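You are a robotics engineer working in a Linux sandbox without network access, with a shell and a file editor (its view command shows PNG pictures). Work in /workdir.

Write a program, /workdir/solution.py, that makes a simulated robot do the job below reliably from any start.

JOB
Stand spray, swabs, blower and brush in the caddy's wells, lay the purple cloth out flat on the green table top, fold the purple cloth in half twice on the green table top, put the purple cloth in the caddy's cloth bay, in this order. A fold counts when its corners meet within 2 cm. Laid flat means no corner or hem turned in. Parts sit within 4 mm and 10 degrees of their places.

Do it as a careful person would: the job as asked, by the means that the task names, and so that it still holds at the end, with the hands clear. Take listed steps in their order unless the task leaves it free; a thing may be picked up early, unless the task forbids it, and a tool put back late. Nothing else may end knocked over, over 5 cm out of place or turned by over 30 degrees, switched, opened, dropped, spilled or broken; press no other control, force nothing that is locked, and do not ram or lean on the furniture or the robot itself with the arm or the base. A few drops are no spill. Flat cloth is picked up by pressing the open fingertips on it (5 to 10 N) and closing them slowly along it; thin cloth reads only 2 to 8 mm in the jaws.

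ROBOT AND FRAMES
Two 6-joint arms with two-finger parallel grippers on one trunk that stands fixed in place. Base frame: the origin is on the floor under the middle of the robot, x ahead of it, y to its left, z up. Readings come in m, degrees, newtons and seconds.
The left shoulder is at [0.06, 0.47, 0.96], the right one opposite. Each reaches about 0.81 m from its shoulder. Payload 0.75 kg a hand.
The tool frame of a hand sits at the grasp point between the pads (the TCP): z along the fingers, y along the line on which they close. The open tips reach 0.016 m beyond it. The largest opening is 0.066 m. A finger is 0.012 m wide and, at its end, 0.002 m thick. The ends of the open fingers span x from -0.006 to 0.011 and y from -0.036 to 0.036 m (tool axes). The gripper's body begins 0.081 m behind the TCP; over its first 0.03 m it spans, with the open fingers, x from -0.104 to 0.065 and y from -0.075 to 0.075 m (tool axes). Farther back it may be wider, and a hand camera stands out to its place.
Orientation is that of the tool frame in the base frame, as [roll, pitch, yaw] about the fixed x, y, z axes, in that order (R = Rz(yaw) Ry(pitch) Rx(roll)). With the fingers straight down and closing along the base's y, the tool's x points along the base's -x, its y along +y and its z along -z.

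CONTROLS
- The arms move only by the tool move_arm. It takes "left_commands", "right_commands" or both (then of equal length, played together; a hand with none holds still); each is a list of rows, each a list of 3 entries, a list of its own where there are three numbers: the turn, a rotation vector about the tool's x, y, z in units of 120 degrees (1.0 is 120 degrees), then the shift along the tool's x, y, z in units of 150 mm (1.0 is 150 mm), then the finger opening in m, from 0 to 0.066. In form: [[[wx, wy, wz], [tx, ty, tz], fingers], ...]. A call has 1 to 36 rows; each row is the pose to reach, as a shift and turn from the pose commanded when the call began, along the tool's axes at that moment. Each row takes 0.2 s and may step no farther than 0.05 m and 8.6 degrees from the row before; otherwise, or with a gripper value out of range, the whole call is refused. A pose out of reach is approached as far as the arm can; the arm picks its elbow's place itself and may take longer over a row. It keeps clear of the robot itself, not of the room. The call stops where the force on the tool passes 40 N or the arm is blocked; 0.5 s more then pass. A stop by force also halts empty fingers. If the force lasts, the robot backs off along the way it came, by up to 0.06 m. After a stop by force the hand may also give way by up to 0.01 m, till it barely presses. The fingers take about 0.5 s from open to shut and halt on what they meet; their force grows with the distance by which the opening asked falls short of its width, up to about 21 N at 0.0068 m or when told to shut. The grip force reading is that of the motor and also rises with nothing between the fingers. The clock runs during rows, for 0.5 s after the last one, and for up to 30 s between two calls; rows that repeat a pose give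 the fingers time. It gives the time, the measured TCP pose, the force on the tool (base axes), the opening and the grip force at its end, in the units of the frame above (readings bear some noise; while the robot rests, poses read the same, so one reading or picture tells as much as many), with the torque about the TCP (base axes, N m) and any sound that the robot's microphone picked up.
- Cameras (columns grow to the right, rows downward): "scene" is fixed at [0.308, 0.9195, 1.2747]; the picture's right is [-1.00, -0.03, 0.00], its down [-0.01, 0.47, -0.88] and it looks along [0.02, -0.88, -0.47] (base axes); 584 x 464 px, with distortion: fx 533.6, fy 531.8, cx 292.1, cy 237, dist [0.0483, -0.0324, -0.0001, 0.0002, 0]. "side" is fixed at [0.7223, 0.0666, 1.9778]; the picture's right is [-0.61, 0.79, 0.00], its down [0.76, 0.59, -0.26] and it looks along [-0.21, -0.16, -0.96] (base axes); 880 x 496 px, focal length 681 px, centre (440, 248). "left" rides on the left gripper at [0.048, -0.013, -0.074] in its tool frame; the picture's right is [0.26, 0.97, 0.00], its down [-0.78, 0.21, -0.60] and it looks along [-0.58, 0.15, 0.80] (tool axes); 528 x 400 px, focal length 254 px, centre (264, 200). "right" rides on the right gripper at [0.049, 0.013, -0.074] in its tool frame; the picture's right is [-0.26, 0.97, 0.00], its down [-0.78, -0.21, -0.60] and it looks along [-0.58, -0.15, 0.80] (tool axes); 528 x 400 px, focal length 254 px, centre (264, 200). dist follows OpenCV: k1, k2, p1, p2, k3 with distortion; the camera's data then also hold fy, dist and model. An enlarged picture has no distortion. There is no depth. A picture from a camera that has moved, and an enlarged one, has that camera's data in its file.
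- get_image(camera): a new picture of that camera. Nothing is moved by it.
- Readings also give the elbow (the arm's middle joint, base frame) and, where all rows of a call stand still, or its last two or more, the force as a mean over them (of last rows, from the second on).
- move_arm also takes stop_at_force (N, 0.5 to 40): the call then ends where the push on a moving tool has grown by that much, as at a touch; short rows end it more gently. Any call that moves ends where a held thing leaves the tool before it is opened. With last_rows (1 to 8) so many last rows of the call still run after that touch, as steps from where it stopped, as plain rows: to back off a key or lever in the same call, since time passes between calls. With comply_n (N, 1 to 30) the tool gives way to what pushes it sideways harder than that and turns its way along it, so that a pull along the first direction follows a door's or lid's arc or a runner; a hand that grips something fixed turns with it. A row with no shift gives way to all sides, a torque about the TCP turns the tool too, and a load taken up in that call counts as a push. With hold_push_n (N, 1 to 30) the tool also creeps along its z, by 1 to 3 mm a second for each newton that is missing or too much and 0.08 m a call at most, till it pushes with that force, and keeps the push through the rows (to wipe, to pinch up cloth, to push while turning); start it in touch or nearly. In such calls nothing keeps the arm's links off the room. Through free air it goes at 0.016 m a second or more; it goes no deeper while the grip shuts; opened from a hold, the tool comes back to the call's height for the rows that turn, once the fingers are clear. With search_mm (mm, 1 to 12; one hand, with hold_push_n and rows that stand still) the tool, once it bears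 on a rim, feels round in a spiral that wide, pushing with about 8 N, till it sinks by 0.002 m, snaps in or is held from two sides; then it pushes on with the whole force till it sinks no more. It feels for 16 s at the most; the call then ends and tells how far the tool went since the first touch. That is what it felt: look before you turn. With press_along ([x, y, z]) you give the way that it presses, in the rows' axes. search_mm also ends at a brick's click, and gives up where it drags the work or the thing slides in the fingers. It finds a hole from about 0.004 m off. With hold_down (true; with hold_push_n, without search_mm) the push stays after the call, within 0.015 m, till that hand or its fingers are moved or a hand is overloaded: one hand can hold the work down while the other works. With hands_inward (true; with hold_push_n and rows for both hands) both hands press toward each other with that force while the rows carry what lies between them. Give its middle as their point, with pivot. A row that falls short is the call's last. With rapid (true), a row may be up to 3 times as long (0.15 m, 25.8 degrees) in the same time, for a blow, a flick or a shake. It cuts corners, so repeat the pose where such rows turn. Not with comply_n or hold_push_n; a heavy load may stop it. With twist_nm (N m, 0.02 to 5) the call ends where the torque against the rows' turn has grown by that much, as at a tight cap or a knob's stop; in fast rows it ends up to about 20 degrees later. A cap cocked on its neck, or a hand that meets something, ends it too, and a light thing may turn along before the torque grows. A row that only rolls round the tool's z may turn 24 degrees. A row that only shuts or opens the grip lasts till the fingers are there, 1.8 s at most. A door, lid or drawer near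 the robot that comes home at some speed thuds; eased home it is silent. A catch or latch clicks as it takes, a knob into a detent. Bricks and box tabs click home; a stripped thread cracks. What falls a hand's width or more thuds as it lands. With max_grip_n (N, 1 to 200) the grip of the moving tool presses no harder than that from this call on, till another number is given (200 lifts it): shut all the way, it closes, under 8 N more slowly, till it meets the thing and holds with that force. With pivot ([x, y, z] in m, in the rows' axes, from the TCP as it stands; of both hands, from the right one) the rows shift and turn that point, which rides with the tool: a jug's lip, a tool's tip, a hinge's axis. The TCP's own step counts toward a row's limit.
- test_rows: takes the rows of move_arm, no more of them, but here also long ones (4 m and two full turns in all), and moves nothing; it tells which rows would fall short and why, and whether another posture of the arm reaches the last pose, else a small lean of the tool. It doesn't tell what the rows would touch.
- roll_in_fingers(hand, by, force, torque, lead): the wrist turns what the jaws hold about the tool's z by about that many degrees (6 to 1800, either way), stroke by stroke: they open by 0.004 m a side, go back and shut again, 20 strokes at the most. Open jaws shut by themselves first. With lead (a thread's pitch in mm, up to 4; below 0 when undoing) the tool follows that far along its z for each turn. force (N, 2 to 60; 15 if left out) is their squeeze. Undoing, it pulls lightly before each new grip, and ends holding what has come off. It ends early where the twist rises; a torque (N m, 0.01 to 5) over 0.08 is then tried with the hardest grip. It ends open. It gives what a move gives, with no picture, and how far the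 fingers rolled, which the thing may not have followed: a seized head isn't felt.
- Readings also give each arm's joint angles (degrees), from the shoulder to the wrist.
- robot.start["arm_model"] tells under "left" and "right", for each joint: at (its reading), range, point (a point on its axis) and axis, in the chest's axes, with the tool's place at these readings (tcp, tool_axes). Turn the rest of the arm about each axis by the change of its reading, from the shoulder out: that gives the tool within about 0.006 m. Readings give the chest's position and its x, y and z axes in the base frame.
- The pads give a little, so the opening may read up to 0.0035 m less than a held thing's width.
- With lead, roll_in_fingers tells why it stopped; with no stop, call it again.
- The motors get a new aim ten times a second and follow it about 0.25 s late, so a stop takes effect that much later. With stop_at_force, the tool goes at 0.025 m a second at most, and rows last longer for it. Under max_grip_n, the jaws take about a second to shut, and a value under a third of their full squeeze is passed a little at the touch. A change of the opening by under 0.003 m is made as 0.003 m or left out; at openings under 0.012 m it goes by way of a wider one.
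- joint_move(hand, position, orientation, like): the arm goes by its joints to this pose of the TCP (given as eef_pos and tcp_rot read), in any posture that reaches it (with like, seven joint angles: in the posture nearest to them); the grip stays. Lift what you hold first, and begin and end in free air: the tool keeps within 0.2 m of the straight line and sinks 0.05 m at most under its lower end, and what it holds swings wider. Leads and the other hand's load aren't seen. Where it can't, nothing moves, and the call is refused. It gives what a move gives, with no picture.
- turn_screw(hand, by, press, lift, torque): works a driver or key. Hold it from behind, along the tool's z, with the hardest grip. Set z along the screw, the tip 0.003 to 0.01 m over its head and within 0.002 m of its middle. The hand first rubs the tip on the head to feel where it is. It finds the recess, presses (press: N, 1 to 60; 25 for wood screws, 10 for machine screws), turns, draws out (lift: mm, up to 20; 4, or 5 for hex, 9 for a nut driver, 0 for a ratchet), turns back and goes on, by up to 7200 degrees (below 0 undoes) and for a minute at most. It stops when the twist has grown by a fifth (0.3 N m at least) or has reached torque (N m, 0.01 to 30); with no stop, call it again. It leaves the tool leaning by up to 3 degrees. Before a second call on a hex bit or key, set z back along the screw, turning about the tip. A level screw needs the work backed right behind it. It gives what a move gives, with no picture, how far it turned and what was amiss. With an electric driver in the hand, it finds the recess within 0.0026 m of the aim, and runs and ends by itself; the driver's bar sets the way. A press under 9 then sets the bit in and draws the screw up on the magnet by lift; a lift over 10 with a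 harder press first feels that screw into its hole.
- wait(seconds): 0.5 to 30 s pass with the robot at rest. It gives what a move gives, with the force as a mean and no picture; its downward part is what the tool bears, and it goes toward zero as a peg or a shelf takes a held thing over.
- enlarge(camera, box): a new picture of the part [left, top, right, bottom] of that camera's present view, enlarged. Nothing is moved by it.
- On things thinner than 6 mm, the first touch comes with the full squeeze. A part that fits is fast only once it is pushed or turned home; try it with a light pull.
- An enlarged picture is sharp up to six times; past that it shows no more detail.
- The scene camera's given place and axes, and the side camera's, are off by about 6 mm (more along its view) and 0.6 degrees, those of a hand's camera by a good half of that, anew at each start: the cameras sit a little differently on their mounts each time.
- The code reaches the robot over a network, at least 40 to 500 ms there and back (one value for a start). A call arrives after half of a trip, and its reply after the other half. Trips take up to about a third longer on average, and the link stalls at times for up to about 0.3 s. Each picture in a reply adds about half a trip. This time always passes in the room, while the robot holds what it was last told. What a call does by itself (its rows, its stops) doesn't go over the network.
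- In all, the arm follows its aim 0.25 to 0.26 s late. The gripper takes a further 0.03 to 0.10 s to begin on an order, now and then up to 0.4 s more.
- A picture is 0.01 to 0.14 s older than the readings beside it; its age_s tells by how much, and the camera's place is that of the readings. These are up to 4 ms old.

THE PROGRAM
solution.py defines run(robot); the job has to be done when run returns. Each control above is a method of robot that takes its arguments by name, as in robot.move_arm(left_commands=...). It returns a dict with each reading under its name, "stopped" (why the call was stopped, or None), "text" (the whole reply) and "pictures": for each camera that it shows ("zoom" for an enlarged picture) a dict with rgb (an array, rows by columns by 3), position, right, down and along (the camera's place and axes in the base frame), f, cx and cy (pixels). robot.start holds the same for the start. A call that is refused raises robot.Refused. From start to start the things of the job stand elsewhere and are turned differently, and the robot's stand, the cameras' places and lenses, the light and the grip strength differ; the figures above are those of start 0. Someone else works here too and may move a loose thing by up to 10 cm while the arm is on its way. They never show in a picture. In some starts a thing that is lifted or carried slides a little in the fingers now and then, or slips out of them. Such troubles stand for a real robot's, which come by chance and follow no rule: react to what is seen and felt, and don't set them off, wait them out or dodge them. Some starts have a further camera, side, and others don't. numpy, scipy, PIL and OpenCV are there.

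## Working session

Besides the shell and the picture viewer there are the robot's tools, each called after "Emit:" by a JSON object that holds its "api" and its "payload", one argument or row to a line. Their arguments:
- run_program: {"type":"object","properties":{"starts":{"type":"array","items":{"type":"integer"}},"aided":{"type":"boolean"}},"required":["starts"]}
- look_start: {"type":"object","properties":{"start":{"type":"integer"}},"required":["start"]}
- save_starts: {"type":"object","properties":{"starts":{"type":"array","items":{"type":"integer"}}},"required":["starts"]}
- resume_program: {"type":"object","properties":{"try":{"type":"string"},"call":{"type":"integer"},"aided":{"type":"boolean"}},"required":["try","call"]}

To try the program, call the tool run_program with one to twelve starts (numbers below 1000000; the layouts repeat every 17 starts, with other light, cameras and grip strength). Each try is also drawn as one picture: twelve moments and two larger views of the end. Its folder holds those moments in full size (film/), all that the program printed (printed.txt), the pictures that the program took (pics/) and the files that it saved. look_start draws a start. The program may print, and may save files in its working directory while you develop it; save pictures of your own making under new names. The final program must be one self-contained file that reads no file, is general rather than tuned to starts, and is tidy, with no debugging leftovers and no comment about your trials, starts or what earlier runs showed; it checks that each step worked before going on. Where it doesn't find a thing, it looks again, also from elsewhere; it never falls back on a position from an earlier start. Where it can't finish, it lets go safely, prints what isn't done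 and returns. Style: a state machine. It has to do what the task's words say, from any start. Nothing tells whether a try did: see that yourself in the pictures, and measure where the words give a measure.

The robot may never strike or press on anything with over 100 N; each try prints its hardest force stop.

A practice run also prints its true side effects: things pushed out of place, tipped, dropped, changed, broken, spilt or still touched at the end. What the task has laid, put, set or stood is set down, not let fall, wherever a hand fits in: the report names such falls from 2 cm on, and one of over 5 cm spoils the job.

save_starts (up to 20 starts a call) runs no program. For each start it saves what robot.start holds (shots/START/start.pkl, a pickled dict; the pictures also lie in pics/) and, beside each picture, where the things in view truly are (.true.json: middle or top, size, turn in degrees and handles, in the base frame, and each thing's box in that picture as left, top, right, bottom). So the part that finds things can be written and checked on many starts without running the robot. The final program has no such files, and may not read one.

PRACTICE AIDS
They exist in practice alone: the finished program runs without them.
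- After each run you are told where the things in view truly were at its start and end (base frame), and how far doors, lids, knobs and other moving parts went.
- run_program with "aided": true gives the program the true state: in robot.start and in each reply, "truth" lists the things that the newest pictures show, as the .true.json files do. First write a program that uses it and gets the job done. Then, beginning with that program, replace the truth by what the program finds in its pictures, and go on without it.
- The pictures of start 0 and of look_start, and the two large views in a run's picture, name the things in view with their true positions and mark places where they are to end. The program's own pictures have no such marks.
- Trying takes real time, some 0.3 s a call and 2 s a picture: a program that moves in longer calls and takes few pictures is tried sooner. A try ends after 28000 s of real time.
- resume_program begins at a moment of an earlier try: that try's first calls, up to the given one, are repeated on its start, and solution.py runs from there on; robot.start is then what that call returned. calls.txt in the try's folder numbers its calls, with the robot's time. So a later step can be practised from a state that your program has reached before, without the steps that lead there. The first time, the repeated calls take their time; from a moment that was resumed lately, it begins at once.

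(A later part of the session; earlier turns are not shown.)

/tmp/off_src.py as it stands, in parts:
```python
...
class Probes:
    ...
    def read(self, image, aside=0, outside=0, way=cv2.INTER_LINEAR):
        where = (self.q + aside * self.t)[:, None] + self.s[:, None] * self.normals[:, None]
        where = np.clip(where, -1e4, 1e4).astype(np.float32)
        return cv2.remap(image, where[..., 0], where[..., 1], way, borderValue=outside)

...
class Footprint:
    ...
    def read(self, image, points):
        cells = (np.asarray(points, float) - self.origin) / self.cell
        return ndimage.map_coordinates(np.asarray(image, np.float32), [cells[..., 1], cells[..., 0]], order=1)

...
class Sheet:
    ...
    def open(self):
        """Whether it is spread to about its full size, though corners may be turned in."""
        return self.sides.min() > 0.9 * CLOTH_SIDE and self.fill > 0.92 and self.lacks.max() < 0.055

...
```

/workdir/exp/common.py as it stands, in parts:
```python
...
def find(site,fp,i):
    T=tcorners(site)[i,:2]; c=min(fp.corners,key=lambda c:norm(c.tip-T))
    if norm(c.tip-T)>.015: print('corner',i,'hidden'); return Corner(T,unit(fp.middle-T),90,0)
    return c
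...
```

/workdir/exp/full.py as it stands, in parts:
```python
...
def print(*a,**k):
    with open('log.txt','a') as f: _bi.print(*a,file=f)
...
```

Emit:
{"api": "run_program", "payload": {
  "starts": [17,18,19,20,21,22,23,25,27,29,30,31],
  "aided": true
}}

```text
start 17: the program ran to its end; ended at 1158 s after 416 calls; force stops 0; side effects: none; picture: runs/077_start17/film.png
truly, at the start (base frame, m): blue spray bottle middle [0.383, 0.363, 0.79], turned -73.0 degrees; white swab pot middle [0.384, 0.099, 0.777], turned -104.0 degrees; red dust blower middle [0.397, 0.283, 0.794], turned -102.0 degrees; dusting brush middle [0.426, -0.048, 0.793], turned -92.0 degrees; purple cloth middle [0.571, -0.291, 0.756], its own corners [[0.569, -0.184, 0.741], [0.54, -0.269, 0.741], [0.559, -0.428, 0.741], [0.637, -0.219, 0.741]], 25% lying open; green table top top [0.586, -0.108, 0.74], turned 90.0 degrees; caddy's cloth bay top [0.55, 0.126, 0.744], turned -90.0 degrees; yellow cleaning caddy middle [0.55, 0.19, 0.753], turned -90.0 degrees
truly, at the end (base frame, m): blue spray bottle middle [0.628, 0.324, 0.794], turned -54.0 degrees; white swab pot middle [0.578, 0.325, 0.781], turned -71.0 degrees; red dust blower middle [0.522, 0.325, 0.798], turned -90.0 degrees; dusting brush middle [0.472, 0.324, 0.797], turned -41.0 degrees; purple cloth middle [0.549, -0.158, 0.742], its own corners [[0.678, 0.03, 0.747], [0.62, -0.25, 0.748], [0.33, -0.237, 0.749], [0.62, -0.231, 0.765]], 49% lying open; green table top top [0.586, -0.108, 0.74], turned 90.0 degrees; caddy's cloth bay top [0.551, 0.126, 0.744], turned -90.0 degrees; yellow cleaning caddy middle [0.551, 0.19, 0.753], turned -90.0 degrees
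TIMEUP 4 spread spread spread spread spread spread spread spread spread spread spread spread calls 416 real 50

start 18: the program ran to its end; ended at 1165 s after 726 calls; force stops 0; side effects: none; picture: runs/077_start18/film.png
truly, at the start (base frame, m): blue spray bottle middle [0.306, 0.267, 0.79], turned 93.0 degrees; white swab pot middle [0.324, 0.344, 0.777], turned 157.0 degrees; red dust blower middle [0.342, 0.102, 0.794], turned -179.0 degrees; dusting brush middle [0.364, -0.125, 0.793], turned 58.0 degrees; purple cloth middle [0.583, -0.287, 0.755], its own corners [[0.62, -0.194, 0.741], [0.562, -0.253, 0.741], [0.531, -0.408, 0.741], [0.672, -0.253, 0.741]], 24% lying open; green table top top [0.537, -0.158, 0.74], turned 90.0 degrees; caddy's cloth bay top [0.5, 0.076, 0.744], turned -90.0 degrees; yellow cleaning caddy middle [0.5, 0.14, 0.753], turned -90.0 degrees
truly, at the end (base frame, m): blue spray bottle middle [0.577, 0.275, 0.794], turned 145.0 degrees; white swab pot middle [0.527, 0.275, 0.781], turned 166.0 degrees; red dust blower middle [0.471, 0.275, 0.798], turned -167.0 degrees; dusting brush middle [0.422, 0.276, 0.797], turned 90.0 degrees; purple cloth middle [0.503, 0.071, 0.75], its own corners [[0.558, -0.003, 0.748], [0.568, -0.004, 0.755], [0.561, -0.007, 0.745], [0.545, -0.002, 0.744]], 22% lying open; green table top top [0.537, -0.158, 0.74], turned 90.0 degrees; caddy's cloth bay top [0.501, 0.076, 0.744], turned -90.0 degrees; yellow cleaning caddy middle [0.501, 0.141, 0.753], turned -90.0 degrees
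done 3 spread spread spread spread fold fold stow recover recover recover recover recover recover recover recover give_up calls 726 real 42

start 19: the program ran to its end; ended at 1165 s after 770 calls; force stops 1, the hardest at 40 N; side effects: none; picture: runs/077_start19/film.png
truly, at the start (base frame, m): blue spray bottle middle [0.393, -0.064, 0.79], turned -43.0 degrees; white swab pot middle [0.376, 0.125, 0.777], turned 11.0 degrees; red dust blower middle [0.392, 0.261, 0.794], turned -163.0 degrees; dusting brush middle [0.463, -0.053, 0.793], turned -91.0 degrees; purple cloth middle [0.514, -0.256, 0.759], its own corners [[0.554, -0.138, 0.741], [0.504, -0.201, 0.741], [0.423, -0.349, 0.741], [0.574, -0.265, 0.742]], 19% lying open; green table top top [0.586, -0.108, 0.74], turned 90.0 degrees; caddy's cloth bay top [0.55, 0.126, 0.744], turned -90.0 degrees; yellow cleaning caddy middle [0.55, 0.19, 0.753], turned -90.0 degrees
truly, at the end (base frame, m): blue spray bottle middle [0.628, 0.325, 0.794], turned -13.0 degrees; white swab pot middle [0.579, 0.325, 0.781], turned 43.0 degrees; red dust blower middle [0.523, 0.325, 0.798], turned -118.0 degrees; dusting brush middle [0.472, 0.326, 0.797], turned -76.0 degrees; purple cloth middle [0.561, 0.128, 0.751], its own corners [[0.576, 0.067, 0.745], [0.605, 0.067, 0.765], [0.641, 0.053, 0.758], [0.636, 0.034, 0.746]], 25% lying open; green table top top [0.586, -0.108, 0.74], turned 90.0 degrees; caddy's cloth bay top [0.552, 0.126, 0.744], turned -90.0 degrees; yellow cleaning caddy middle [0.552, 0.191, 0.753], turned -90.0 degrees
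done 3 recover spread spread spread spread spread fold fold stow recover recover recover recover recover recover recover recover give_up calls 770 real 43

start 20: the program ran to its end; ended at 756 s after 402 calls; force stops 0; side effects: none; picture: runs/077_start20/film.png
truly, at the start (base frame, m): blue spray bottle middle [0.345, 0.308, 0.79], turned 56.0 degrees; white swab pot middle [0.314, 0.147, 0.777], turned -174.0 degrees; red dust blower middle [0.334, 0.236, 0.794], turned -68.0 degrees; dusting brush middle [0.306, 0.041, 0.793], turned -149.0 degrees; purple cloth middle [0.588, -0.215, 0.753], its own corners [[0.579, -0.1, 0.75], [0.541, -0.179, 0.741], [0.562, -0.341, 0.741], [0.681, -0.206, 0.741]], 24% lying open; green table top top [0.536, -0.108, 0.74], turned 90.0 degrees; caddy's cloth bay top [0.5, 0.126, 0.744], turned -90.0 degrees; yellow cleaning caddy middle [0.5, 0.19, 0.753], turned -90.0 degrees
truly, at the end (base frame, m): blue spray bottle middle [0.57, 0.326, 0.794], turned 115.0 degrees; white swab pot middle [0.521, 0.325, 0.781], turned -140.0 degrees; red dust blower middle [0.465, 0.324, 0.798], turned -47.0 degrees; dusting brush middle [0.415, 0.323, 0.797], turned -95.0 degrees; purple cloth middle [0.5, 0.12, 0.751], its own corners [[0.577, 0.052, 0.756], [0.559, 0.048, 0.745], [0.561, 0.056, 0.745], [0.557, 0.047, 0.758]], 22% lying open; green table top top [0.536, -0.108, 0.74], turned 90.0 degrees; caddy's cloth bay top [0.497, 0.126, 0.744], turned -89.0 degrees; yellow cleaning caddy middle [0.496, 0.19, 0.753], turned -89.0 degrees
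done 4 spread spread fold fold stow calls 402 real 30

start 21: the program ran to its end; ended at 913 s after 491 calls; force stops 0; side effects: cc cloth is still touched; picture: runs/077_start21/film.png
truly, at the start (base frame, m): blue spray bottle middle [0.47, 0.416, 0.79], turned 52.0 degrees; white swab pot middle [0.353, 0.114, 0.777], turned -90.0 degrees; red dust blower middle [0.34, -0.086, 0.794], turned 46.0 degrees; dusting brush middle [0.345, 0.265, 0.793], turned 165.0 degrees; purple cloth middle [0.505, -0.21, 0.756], its own corners [[0.49, -0.1, 0.741], [0.473, -0.185, 0.74], [0.472, -0.333, 0.741], [0.578, -0.176, 0.741]], 21% lying open; green table top top [0.536, -0.108, 0.74], turned 90.0 degrees; caddy's cloth bay top [0.5, 0.126, 0.744], turned -90.0 degrees; yellow cleaning caddy middle [0.5, 0.19, 0.753], turned -90.0 degrees
truly, at the end (base frame, m): blue spray bottle middle [0.576, 0.327, 0.794], turned 40.0 degrees; white swab pot middle [0.527, 0.327, 0.781], turned -100.0 degrees; red dust blower middle [0.471, 0.326, 0.798], turned 91.0 degrees; dusting brush middle [0.42, 0.326, 0.797], turned -176.0 degrees; purple cloth middle [0.489, -0.06, 0.748], its own corners [[0.363, -0.092, 0.741], [0.545, -0.157, 0.74], [0.442, -0.01, 0.741], [0.357, -0.068, 0.753]], 29% lying open; green table top top [0.536, -0.108, 0.74], turned 90.0 degrees; caddy's cloth bay top [0.502, 0.128, 0.744], turned -89.0 degrees; yellow cleaning caddy middle [0.501, 0.192, 0.753], turned -89.0 degrees
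TIMEUP 4 spread spread spread spread fold fold stow fetch spread spread spread calls 491 real 50

start 22: the program ran to its end; ended at 927 s after 480 calls; force stops 1, the hardest at 40 N; side effects: none; picture: runs/077_start22/film.png
truly, at the start (base frame, m): blue spray bottle middle [0.35, 0.375, 0.79], turned -92.0 degrees; white swab pot middle [0.451, -0.05, 0.777], turned 40.0 degrees; red dust blower middle [0.332, 0.161, 0.794], turned 61.0 degrees; dusting brush middle [0.315, 0.068, 0.793], turned 55.0 degrees; purple cloth middle [0.552, -0.198, 0.757], its own corners [[0.536, -0.084, 0.741], [0.509, -0.179, 0.74], [0.552, -0.325, 0.741], [0.595, -0.147, 0.741]], 22% lying open; green table top top [0.536, -0.108, 0.74], turned 90.0 degrees; caddy's cloth bay top [0.5, 0.126, 0.744], turned -90.0 degrees; yellow cleaning caddy middle [0.5, 0.19, 0.753], turned -90.0 degrees
truly, at the end (base frame, m): blue spray bottle middle [0.576, 0.325, 0.794], turned -89.0 degrees; white swab pot middle [0.528, 0.325, 0.781], turned 76.0 degrees; red dust blower middle [0.47, 0.325, 0.798], turned 90.0 degrees; dusting brush middle [0.42, 0.325, 0.797], turned 106.0 degrees; purple cloth middle [0.504, 0.128, 0.755], its own corners [[0.559, 0.056, 0.745], [0.536, 0.081, 0.745], [0.52, 0.092, 0.746], [0.57, 0.045, 0.758]], 23% lying open; green table top top [0.536, -0.108, 0.74], turned 90.0 degrees; caddy's cloth bay top [0.5, 0.126, 0.744], turned -90.0 degrees; yellow cleaning caddy middle [0.5, 0.191, 0.753], turned -90.0 degrees
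done 4 spread spread spread spread spread spread fold fold stow calls 480 real 46

start 23: the program ran to its end; ended at 1003 s after 476 calls; force stops 0; side effects: cc cloth is still touched; picture: runs/077_start23/film.png
truly, at the start (base frame, m): blue spray bottle middle [0.308, 0.324, 0.79], turned -14.0 degrees; white swab pot middle [0.31, -0.099, 0.777], turned -27.0 degrees; red dust blower middle [0.258, 0.215, 0.794], turned 77.0 degrees; dusting brush middle [0.27, 0.0, 0.793], turned 87.0 degrees; purple cloth middle [0.443, -0.366, 0.759], its own corners [[0.427, -0.244, 0.741], [0.413, -0.341, 0.741], [0.442, -0.511, 0.741], [0.493, -0.34, 0.741]], 21% lying open; green table top top [0.486, -0.158, 0.74], turned 90.0 degrees; caddy's cloth bay top [0.45, 0.076, 0.744], turned -90.0 degrees; yellow cleaning caddy middle [0.45, 0.14, 0.753], turned -90.0 degrees
truly, at the end (base frame, m): blue spray bottle middle [0.526, 0.274, 0.794], turned -7.0 degrees; white swab pot middle [0.478, 0.275, 0.781], turned 14.0 degrees; red dust blower middle [0.422, 0.275, 0.798], turned 116.0 degrees; dusting brush middle [0.372, 0.275, 0.797], turned 147.0 degrees; purple cloth middle [0.331, -0.228, 0.962], its own corners [[0.339, -0.07, 1.066], [0.36, -0.376, 1.062], [0.327, -0.384, 0.816], [0.34, -0.086, 0.809]], 8% lying open; green table top top [0.486, -0.158, 0.74], turned 90.0 degrees; caddy's cloth bay top [0.45, 0.076, 0.744], turned -90.0 degrees
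TIMEUP 4 spread spread spread spread spread spread spread smooth spread spread smooth smooth spread calls 476 real 50

start 25: the program ran to its end; ended at 963 s after 486 calls; force stops 0; side effects: cc cloth is still touched; picture: runs/077_start25/film.png
truly, at the start (base frame, m): blue spray bottle middle [0.382, 0.226, 0.79], turned 176.0 degrees; white swab pot middle [0.383, 0.048, 0.777], turned -91.0 degrees; red dust blower middle [0.388, 0.308, 0.794], turned 49.0 degrees; dusting brush middle [0.436, -0.126, 0.793], turned -31.0 degrees; purple cloth middle [0.645, -0.292, 0.754], its own corners [[0.637, -0.18, 0.741], [0.604, -0.265, 0.741], [0.595, -0.412, 0.741], [0.7, -0.298, 0.742]], 27% lying open; green table top top [0.586, -0.158, 0.74], turned 90.0 degrees; caddy's cloth bay top [0.55, 0.076, 0.744], turned -90.0 degrees; yellow cleaning caddy middle [0.55, 0.14, 0.753], turned -90.0 degrees
truly, at the end (base frame, m): blue spray bottle middle [0.629, 0.272, 0.794], turned -147.0 degrees; white swab pot middle [0.58, 0.272, 0.781], turned -59.0 degrees; red dust blower middle [0.522, 0.273, 0.798], turned 51.0 degrees; dusting brush middle [0.474, 0.273, 0.797], turned 16.0 degrees; purple cloth middle [0.383, -0.227, 0.724], its own corners [[0.413, -0.324, 0.742], [0.435, -0.067, 0.742], [0.332, -0.095, 0.624], [0.312, -0.323, 0.651]], 45% lying open; green table top top [0.586, -0.158, 0.74], turned 90.0 degrees; caddy's cloth bay top [0.552, 0.074, 0.744], turned -90.0 degrees; yellow cleaning caddy middle [0.552, 0.138, 0.753], turned -90.0 degrees
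TIMEUP 4 recover spread spread spread spread spread spread spread spread spread recover spread calls 486 real 50

start 27: the program ran to its end; ended at 926 s after 424 calls; force stops 0; side effects: cc cloth is still touched; picture: runs/077_start27/film.png
truly, at the start (base frame, m): blue spray bottle middle [0.339, 0.039, 0.79], turned -131.0 degrees; white swab pot middle [0.328, 0.124, 0.777], turned -54.0 degrees; red dust blower middle [0.325, 0.372, 0.794], turned 102.0 degrees; dusting brush middle [0.35, 0.262, 0.793], turned 43.0 degrees; purple cloth middle [0.547, -0.225, 0.762], its own corners [[0.535, -0.107, 0.741], [0.516, -0.201, 0.741], [0.536, -0.353, 0.741], [0.583, -0.186, 0.741]], 19% lying open; green table top top [0.536, -0.108, 0.74], turned 90.0 degrees; caddy's cloth bay top [0.5, 0.126, 0.744], turned -90.0 degrees; yellow cleaning caddy middle [0.5, 0.19, 0.753], turned -90.0 degrees
truly, at the end (base frame, m): blue spray bottle middle [0.576, 0.325, 0.794], turned -90.0 degrees; white swab pot middle [0.527, 0.325, 0.781], turned -27.0 degrees; red dust blower middle [0.47, 0.324, 0.798], turned 92.0 degrees; dusting brush middle [0.421, 0.324, 0.797], turned 57.0 degrees; purple cloth middle [0.374, -0.215, 1.034], its own corners [[0.374, -0.011, 1.061], [0.341, -0.224, 0.939], [0.359, -0.338, 1.09], [0.376, -0.252, 0.907]], 20% lying open; green table top top [0.536, -0.108, 0.74], turned 90.0 degrees; caddy's cloth bay top [0.5, 0.126, 0.744], turned -90.0 degrees
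TIMEUP 4 spread spread spread spread recover spread spread spread spread spread recover spread spread spread calls 424 real 50

start 29: the program ran to its end; ended at 1021 s after 529 calls; force stops 0; side effects: cc cloth is still touched; picture: runs/077_start29/film.png
truly, at the start (base frame, m): blue spray bottle middle [0.259, 0.268, 0.79], turned -91.0 degrees; white swab pot middle [0.282, 0.407, 0.777], turned -134.0 degrees; red dust blower middle [0.296, 0.2, 0.794], turned 79.0 degrees; dusting brush middle [0.423, -0.036, 0.793], turned 76.0 degrees; purple cloth middle [0.48, -0.183, 0.756], its own corners [[0.473, -0.072, 0.741], [0.448, -0.149, 0.741], [0.43, -0.322, 0.745], [0.561, -0.164, 0.741]], 24% lying open; green table top top [0.486, -0.108, 0.74], turned 90.0 degrees; caddy's cloth bay top [0.45, 0.126, 0.744], turned -90.0 degrees; yellow cleaning caddy middle [0.45, 0.19, 0.753], turned -90.0 degrees
truly, at the end (base frame, m): blue spray bottle middle [0.523, 0.353, 0.794], turned -27.0 degrees; white swab pot middle [0.475, 0.348, 0.781], turned -132.0 degrees; red dust blower middle [0.418, 0.342, 0.798], turned 82.0 degrees; dusting brush middle [0.368, 0.336, 0.797], turned 126.0 degrees; purple cloth middle [0.421, -0.153, 0.742], its own corners [[0.564, -0.283, 0.741], [0.284, -0.32, 0.744], [0.253, -0.017, 0.746], [0.515, -0.028, 0.741]], 94% lying open; green table top top [0.486, -0.108, 0.74], turned 90.0 degrees; caddy's cloth bay top [0.468, 0.148, 0.744], turned -84.0 degrees; yellow cleaning caddy middle [0.462, 0.212, 0.753], turned -84.0 degrees
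TIMEUP 4 spread spread smooth fold fold spread recover spread spread spread spread spread smooth smooth calls 529 real 50

start 30: the program ran to its end; ended at 1004 s after 455 calls; force stops 0; side effects: cc cloth is still touched; picture: runs/077_start30/film.png
truly, at the start (base frame, m): blue spray bottle middle [0.382, 0.377, 0.79], turned 169.0 degrees; white swab pot middle [0.385, 0.173, 0.777], turned -86.0 degrees; red dust blower middle [0.37, 0.273, 0.794], turned -161.0 degrees; dusting brush middle [0.379, 0.096, 0.793], turned 105.0 degrees; purple cloth middle [0.568, -0.193, 0.757], its own corners [[0.556, -0.079, 0.741], [0.543, -0.155, 0.741], [0.522, -0.302, 0.741], [0.629, -0.169, 0.741]], 22% lying open; green table top top [0.587, -0.108, 0.74], turned 90.0 degrees; caddy's cloth bay top [0.55, 0.126, 0.744], turned -90.0 degrees; yellow cleaning caddy middle [0.55, 0.19, 0.753], turned -90.0 degrees
truly, at the end (base frame, m): blue spray bottle middle [0.627, 0.326, 0.794], turned 171.0 degrees; white swab pot middle [0.578, 0.325, 0.781], turned -60.0 degrees; red dust blower middle [0.522, 0.325, 0.798], turned -147.0 degrees; dusting brush middle [0.471, 0.326, 0.797], turned 135.0 degrees; purple cloth middle [0.511, -0.209, 0.742], its own corners [[0.361, -0.063, 0.746], [0.662, -0.076, 0.741], [0.654, -0.352, 0.754], [0.348, -0.355, 0.741]], 86% lying open; green table top top [0.587, -0.108, 0.74], turned 90.0 degrees; caddy's cloth bay top [0.551, 0.127, 0.744], turned -90.0 degrees; yellow cleaning caddy middle [0.551, 0.191, 0.753], turned -90.0 degrees
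TIMEUP 4 spread spread spread spread spread spread spread spread spread spread spread spread calls 455 real 50

start 31: the program ran to its end; ended at 1079 s after 536 calls; force stops 0; side effects: cc cloth is still touched; picture: runs/077_start31/film.png
truly, at the start (base frame, m): blue spray bottle middle [0.241, 0.327, 0.79], turned 9.0 degrees; white swab pot middle [0.23, 0.119, 0.777], turned -56.0 degrees; red dust blower middle [0.229, 0.233, 0.794], turned 4.0 degrees; dusting brush middle [0.227, -0.075, 0.793], turned -28.0 degrees; purple cloth middle [0.395, -0.216, 0.754], its own corners [[0.383, -0.095, 0.741], [0.348, -0.179, 0.74], [0.341, -0.326, 0.741], [0.454, -0.198, 0.741]], 26% lying open; green table top top [0.437, -0.108, 0.74], turned 90.0 degrees; caddy's cloth bay top [0.4, 0.126, 0.744], turned -90.0 degrees; yellow cleaning caddy middle [0.4, 0.19, 0.753], turned -90.0 degrees
truly, at the end (base frame, m): blue spray bottle middle [0.475, 0.325, 0.794], turned -3.0 degrees; white swab pot middle [0.427, 0.325, 0.781], turned -59.0 degrees; red dust blower middle [0.371, 0.325, 0.798], turned 2.0 degrees; dusting brush middle [0.32, 0.325, 0.797], turned -30.0 degrees; purple cloth middle [0.403, -0.095, 0.745], its own corners [[0.49, -0.164, 0.759], [0.463, -0.177, 0.749], [0.482, -0.162, 0.742], [0.452, -0.148, 0.757]], 26% lying open; green table top top [0.437, -0.108, 0.74], turned 90.0 degrees; caddy's cloth bay top [0.399, 0.126, 0.744], turned -90.0 degrees; yellow cleaning caddy middle [0.399, 0.191, 0.753], turned -90.0 degrees
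TIMEUP 4 spread spread smooth spread recover smooth spread smooth spread spread spread smooth smooth fold fold stow calls 536 real 50
```

```bash
cd /workdir && cat > dev/sp.py <<'E'
import sys,re
for r in sys.argv[1:]:
    out=[]; L=open('runs/%s/log.txt'%r).read(); L=L[L.find('\ninspect'):]
    for l in L.splitlines():
        m=re.match(r'   scan (d\d+) area ([\d.]+) (\S*) ?open ([\d.]+)',l)
        if m: out.append('[%s %s/%s%s]'%(m[1][2:],m[2][1:] if m[2][0]=='0' else m[2],m[4].lstrip('0'),'P' if m[3] else ''))
        m=re.match(r'   pair (\S+) q(\S+) (\S+) q(\S+) True',l)
        if m: out.append(m[1]+m[3])
        if l.startswith('   shift'): out.append('sh')
        m=re.match(r'   laid (\w+)',l)
        if m: out.append('LAY'+'o'*(m[1]=='True'))
        if l.startswith('   smoothed'): out.append('sm')
        if l.startswith('trouble'): out.append('!'+l[9:60]+'!')
        if re.match('(fold|stow|fetch|check_wells)',l): out.append(l.split()[0].upper())
    print(r[9:],' '.join(out[:60]))
E
python3 dev/sp.py $(ls runs | grep ^077)
```

```text
17 [00 .24/.25] sh [01 .27/.28] #0+4#2+3 LAYo [04 .47/.48] #0+12#2+23 LAY [07 .46/.47] sh [08 .47/.48] sh [09 .46/.47] #3+3#2+13 LAYo [12 .40/.41] #0+0#1+28 LAY [15 .46/.47] sh [16 .47/.48] sh [17 .48/.49] sh [18 .47/.48] sh [19 .48/.49] sh
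18 [00 .23/.24] sh [01 .26/.27] #3+4#2+2 LAY [04 .86/.83] sh [05 .87/.85] #0+5#3+4 LAY [08 1.00/.96] FOLD [13 .51/.5] FOLD [23 .27/.27] STOW [28 .23/.22] CHECK_WELLS !the spray was not found! !the spray was not found! !the spray was not found! !the spray was not found! !the spray was not found! !the spray was not found! !the spray was not found! !the spray was not found!
19 [00 .17/.19] sh [01 .19/.2] #0+3#3+23 LAY [04 .75/.73] sh [05 .86/.84] sh [06 .86/.84] #1+5#0+6 LAY [09 .97/.95] FOLD [14 .51/.5] FOLD [24 .29/.29] STOW [29 .26/.25] CHECK_WELLS !the spray was not found! !the spray was not found! !the spray was not found! !the spray was not found! !the spray was not found! !the spray was not found! !the spray was not found! !the spray was not found!
20 [00 .23/.24] sh [01 .27/.28] #3+1#2+2 LAY [04 .99/.96] FOLD [09 .51/.5] FOLD [19 .26/.26] STOW [24 .23/.23] CHECK_WELLS
21 [00 .19/.21] sh [01 .20/.21] #3+2#2+5 LAY [04 .76/.74] #0+5#3+5 LAY [07 .95/.9] #1+6#0+5 LAY [10 1.00/.97] FOLD [15 .51/.49] FOLD [25 .26/.26] STOW [30 .19/.19] FETCH [31 .22/.23] sh [32 .24/.24] sh [33 .26/.26] #2+61#1+17 LAY
22 [00 .20/.22] sh [01 .23/.24] #0+3#3+76 LAY [04 .76/.75] sh [05 .87/.85] #1+5#0+4 LAY [08 .92/.88] #2+5#1+15 LAY [11 .97/.93] #3+4#2+3 LAY [14 1.01/.97] FOLD [19 .51/.51] FOLD [29 .28/.27] STOW [34 .24/.23] CHECK_WELLS
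23 [00 .20/.21] sh [01 .23/.24] #0+3#3+68 LAY [04 .76/.75] sh [05 .82/.8] sh [06 .85/.83P] #1+1#2+5 LAYo [09 .85/.83] #0+2#1+51 LAY [12 .78/.77] #3+1#0+21 LAY [15 .95/.93] sm [16 .94/.93] #2+1#3+2 LAY [19 .93/.91] #1+3#2+23 LAY [22 .93/.9] sm [23 .96/.94] sm [24 .96/.94] #0+1#1+4
25 [00 .23/.27] sh [01 .26/.28] #0+4#3+58 LAY [04 .79/.78] sh [05 .79/.78] #1+7#2+7 LAYo [08 .78/.76] #0+13#3+10 LAYo [11 .87/.85] sh [12 .88/.86] #1+9#0+46 LAY [15 .76/.74] #2+10#3+39 LAYo [18 .75/.74] #1+10#2+47 !the left hand got no hold of the cloth! [19 .74/.73] #1+10#0+39 LAYo
27 [00 .17/.19] sh [01 .19/.2] #0+3#3+83 LAY [04 .44/.43] sh [05 .60/.58] #0+5#2+53 !the cloth was not carried to the end (the left hand! [07 .20/.22] sh [08 .26/.26] sh [09 .26/.27] #1+80#2+64 LAY [12 .45/.43] sh [13 .49/.48] #0+69#2+1 !the cloth was not carried to the end (the left hand! [15 .24/.26] sh [16 .34/.35] sh [17 .37/.37] #0+1#2+53
29 [00 .22/.24] #0+5#3+29 LAY [03 .84/.83] #1+6#0+0 LAY [06 .98/.94] sm [07 .99/.94] FOLD [08 .99/.96] [13 .51/.5] FOLD [23 .30/.3] #0+179#0+29 LAYo !the right hand's way leads out of its reach! [26 .32/.35] sh [27 .55/.56] sh [28 .59/.59] #0+33#1+162 LAY [31 .71/.69] sh [32 .78/.76] #3+32#0+28 LAY [35 .97/.94] sm sm [36 .97/.94]
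30 [00 .20/.22] sh [01 .21/.22] #0+1#3+49 LAY [04 .73/.72] #1+2#2+5 LAYo [07 .88/.86] #0+2#1+25 LAY [10 .79/.78] sh [11 .80/.79] #3+4#0+21 LAY [14 .88/.86] sh [15 .88/.86] #2+8#3+3 LAY [18 .89/.86] sh [19 .89/.88] #1+2#2+9 LAY [22 .95/.92] sh [23 .96/.94] #0+2#1+0
31 [00 .25/.26] #0+1#3+84 LAY [03 .63/.63] #1+2#0+2 LAY [06 .96/.93] sm sm [07 .95/.93] #2+3#1+2 !the left hand got no hold of the cloth! [08 .94/.91] sm [09 .94/.91] #1+2#0+2 LAY [12 .94/.91] sm sm [13 .95/.93] sh [14 .97/.94] #2+2#1+15 LAY [17 .90/.88] #3+2#2+4 LAY [20 .97/.94] sm [21 .97/.94] sm [22 .97/.94] FOLD [27 .51/.5] FOLD [37 .27/.27] STOW
```

```bash
cd /workdir && for s in 18 19 20 21 22 29 31; do echo "== $s"; sed -n '/^fold/,/^check_wells\|^fetch\|^spread/p' runs/077_start$s/log.txt | grep "sheet\|widths\|corner\|placed\|^fold\|^stow\|nearer\|sure\|beyond\|cut short\|trouble" | cut -c1-170 | sed 's/  */ /g; s/, /,/g; s/lacks.*at/at/' | tr '\n' '|' | sed 's/|fold/\nfold/g; s/|stow/\nstow/g; s/call [0-9]* t [0-9.]* //g'; echo; done
```

```text
== 18
fold real 18.8| sure left 0 30| widths [0.0018,0.0021]| sheet [149,319,157,318] fill 1.00 at [309,-219] pairs [11,15,308,309,315,316]
fold real 22.0| sure left 4 36| !! move_arm stopped in row 3 (left hand): the held thing left the tool; the commanded pose is now the measured one []| cut short at [0.0294,0.0283] [array([-0.1,-0.7,1.3]),array([-2.3,-1.8,4.2])]| corner [ 0.5077 -0.214 ] [0.1992 0.0053] [0.0028,0.0024]| placed [ 0.2 -2.7 2.4] [2.1 4.1 4.7]| sheet [159,160,160,159] fill 1.01 at [351,-201] pairs [8,11,11,13,14,20]
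stow real 26.6| sure left 0 30| !! move_arm stopped in row 3 (left hand): the held thing left the tool; the commanded pose is now the measured one []| cut short at [0.029,0.0276] [array([-1.3,1.9,-0.1]),array([-1.9,-1.7,4.3])]| !! move_arm stopped in row 2 (right hand): the held thing left the tool; the commanded pose is now the measured one []| cut short at [0.0154,0.0129] [array([-2.2,3. ,2.6]),array([-2.3,-1.3,3.3])]| widths [0.0024,0.0028]| sheet [140,158,136,156] fill 1.01 at [436,-5] pairs [6,12,13,14,17,26]| beyond bay -0.0148 [0.5 0.1411 0.0056]|
== 19
fold real 20.2| sure left 0 25| widths [0.0019,0.0016]| sheet [156,315,154,317] fill 1.01 at [380,-155] pairs [10,19,299,307,312,320]
fold real 23.4| sure left 2 27| corner [ 0.5861 -0.1559] [ 0.206 -0.0005] [0.0022,0.0089]| placed [ 1.6 -4.8 6.5] [0.8 1.1 1.4]| sheet [166,159,182,167] fill 1.00 at [396,-139] pairs [15,22,24,195,198,203]
stow real 27.8| sure left 0 26| cut short at [0.0224,0.0219] [array([-3.1,4. ,2.4]),array([-1.3,-0.4,3.2])]| widths [0.0024,0.0016]| sheet [178,128,162,170] fill 0.99 at [480,52] pairs [23,35,39,49,68,68]| beyond bay -0.0055 [0.5463 0.1974 0.0127]|
== 20
fold real 13.9| sure left 0 21| widths [0.0019,0.0019]| sheet [152,318,155,312] fill 1.01 at [319,-156] pairs [5,12,301,304,312,315]
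fold real 17.0| sure left 0 20| !! move_arm stopped in row 4 (left hand): the held thing left the tool; the commanded pose is now the measured one []| cut short at [0.0216,0.0221] [array([-2.6,1.8,1.9]),array([-2.6,-2.6,1.3])]| corner [ 0.5257 -0.1604] [ 0.2064 -0.0045] [0.0032,0.0027]| placed [-1.1 1.8 -0.2] [-0.5 3.5 1.7]| sheet [155,155,156,159] fill 1.01 at [364,-162] pairs [8,13,14,17,20,21]
stow real 22.2| sure left 0 27| !! move_arm stopped in row 5 (right hand): the held thing left the tool; the commanded pose is now the measured one []| cut short at [0.0146,0.0159] [array([ 2. ,-3.9,1.6]),array([0.3,0.5,1.5])]| widths [0.0024,0.003]| sheet [162,130,154,144] fill 1.00 at [435,48] pairs [8,13,16,21,22,22]| beyond bay -0.0140 [0.4977 0.1934 0.0031]|
== 21
fold real 21.5| sure left 0 18| widths [0.0019,0.0017]| sheet [154,317,154,313] fill 1.01 at [330,-159] pairs [8,10,308,311,313,316]
fold real 25.3| sure left 1 23| !! move_arm stopped in row 3 (right hand): the held thing left the tool; the commanded pose is now the measured one []| cut short at [0.0276,0.0293] [array([ 0.1,-1. ,1.7]),array([-0.6,-0.4,3.5])]| corner [ 0.5273 -0.1473] [0.197 0.0121] [0.0019,0.0024]| placed [-3.2 -4.7 3. ] [-2.6 1.3 0.9]| sheet [157,161,161,155] fill 1.01 at [365,-134] pairs [7,14,17,21,22,25]
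stow real 31.1| sure left 0 11| !! move_arm stopped in row 4 (left hand): the held thing left the tool; the commanded pose is now the measured one []| cut short at [0.0228,0.0221] [array([ 1.3,-1. ,1. ]),array([1. ,0.9,1.7])]| widths [0.0024,0.0086]| beyond bay -0.0122 [0.4988 0.2 0.0284]|
== 22
fold real 27.8| sure left 0 25| widths [0.0018,0.0018]| sheet [163,316,146,321] fill 1.00 at [326,-163] pairs [9,29,297,303,315,321]
fold real 31.1| sure left 5 26| cut short at [0.0268,0.027] [array([-3.1,2. ,2.1]),array([-2.3,-0.9,4.1])]| corner [ 0.5385 -0.1586] [0.2126 0.0042] [0.0029,0.0026]| placed [-0.7 -4.8 2.7] [-0.4 2. 1.8]| sheet [171,167,155,164] fill 0.99 at [373,-147] pairs [15,21,24,29,30,32]
stow real 36.6| sure left 1 28| widths [0.0026,0.0091]| sheet [157,156,138,159] fill 1.01 at [443,52] pairs [19,20,34,51,53,70]| beyond bay -0.0138 [0.5026 0.189 0.0044]|
== 29
fold real 16.3| nearer [-0.017 -0.0349] misfit 0.0040| sheet [301,304,315,312] fill 1.01 at [252,-315] pairs [301,309,311,312,428,444]| sure left 0 27| widths [0.0018,0.0018]| sheet [318,156,311,153] fill 1.01 at [296,-154] pairs [4,8,307,309,314,316]
fold real 19.4| sure left 0 25| corner [ 0.5155 -0.1603] [ 0.2195 -0.0063] [0.0018,0.0018]| placed [-0.3 -1.6 3.5] [-0.8 1.3 1.4]| sheet [184,160,179,156] fill 0.99 at [334,-148] pairs [8,11,17,211,216,221]|
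== 31
fold real 34.4| sure left 0 24| widths [0.0019,0.0019]| sheet [156,315,156,318] fill 1.00 at [280,-172] pairs [17,19,292,301,309,319]
fold real 39.2| sure left 4 23| !! move_arm stopped in row 3 (right hand): the held thing left the tool; the commanded pose is now the measured one []| cut short at [0.0301,0.0298] [array([0.4,1.2,2.8]),array([1.7,1.3,0.5])]| corner [ 0.4902 -0.1843] [ 0.2104 -0.0122] [0.0019,0.0019]| placed [ 1. -2. 1.1] [1.1 3.5 1.9]| sheet [163,156,157,167] fill 1.00 at [327,-182] pairs [19,24,31,31,36,41]
stow real 48.8| sure left 1 25|
```

```bash
cd /workdir && python3 - <<'E'
import glob,cv2,numpy as np
rows=[]
for s,ds in ((18,(8,13,23,28)),(19,(9,14,24,29)),(20,(4,9,19,24)),(21,(10,15,25,30)),(22,(14,19,29,34)),(29,(8,13,23,23)),(31,(22,27,37,37))):
    rows.append(np.vstack([cv2.resize(cv2.imread(glob.glob('runs/077_start%d/d%03d_*'%(s,d))[0]),(260,260),interpolation=cv2.INTER_AREA) for d in ds]))
cv2.imwrite('dev/m.png',np.hstack(rows))
E
```

```text
(no output)
```

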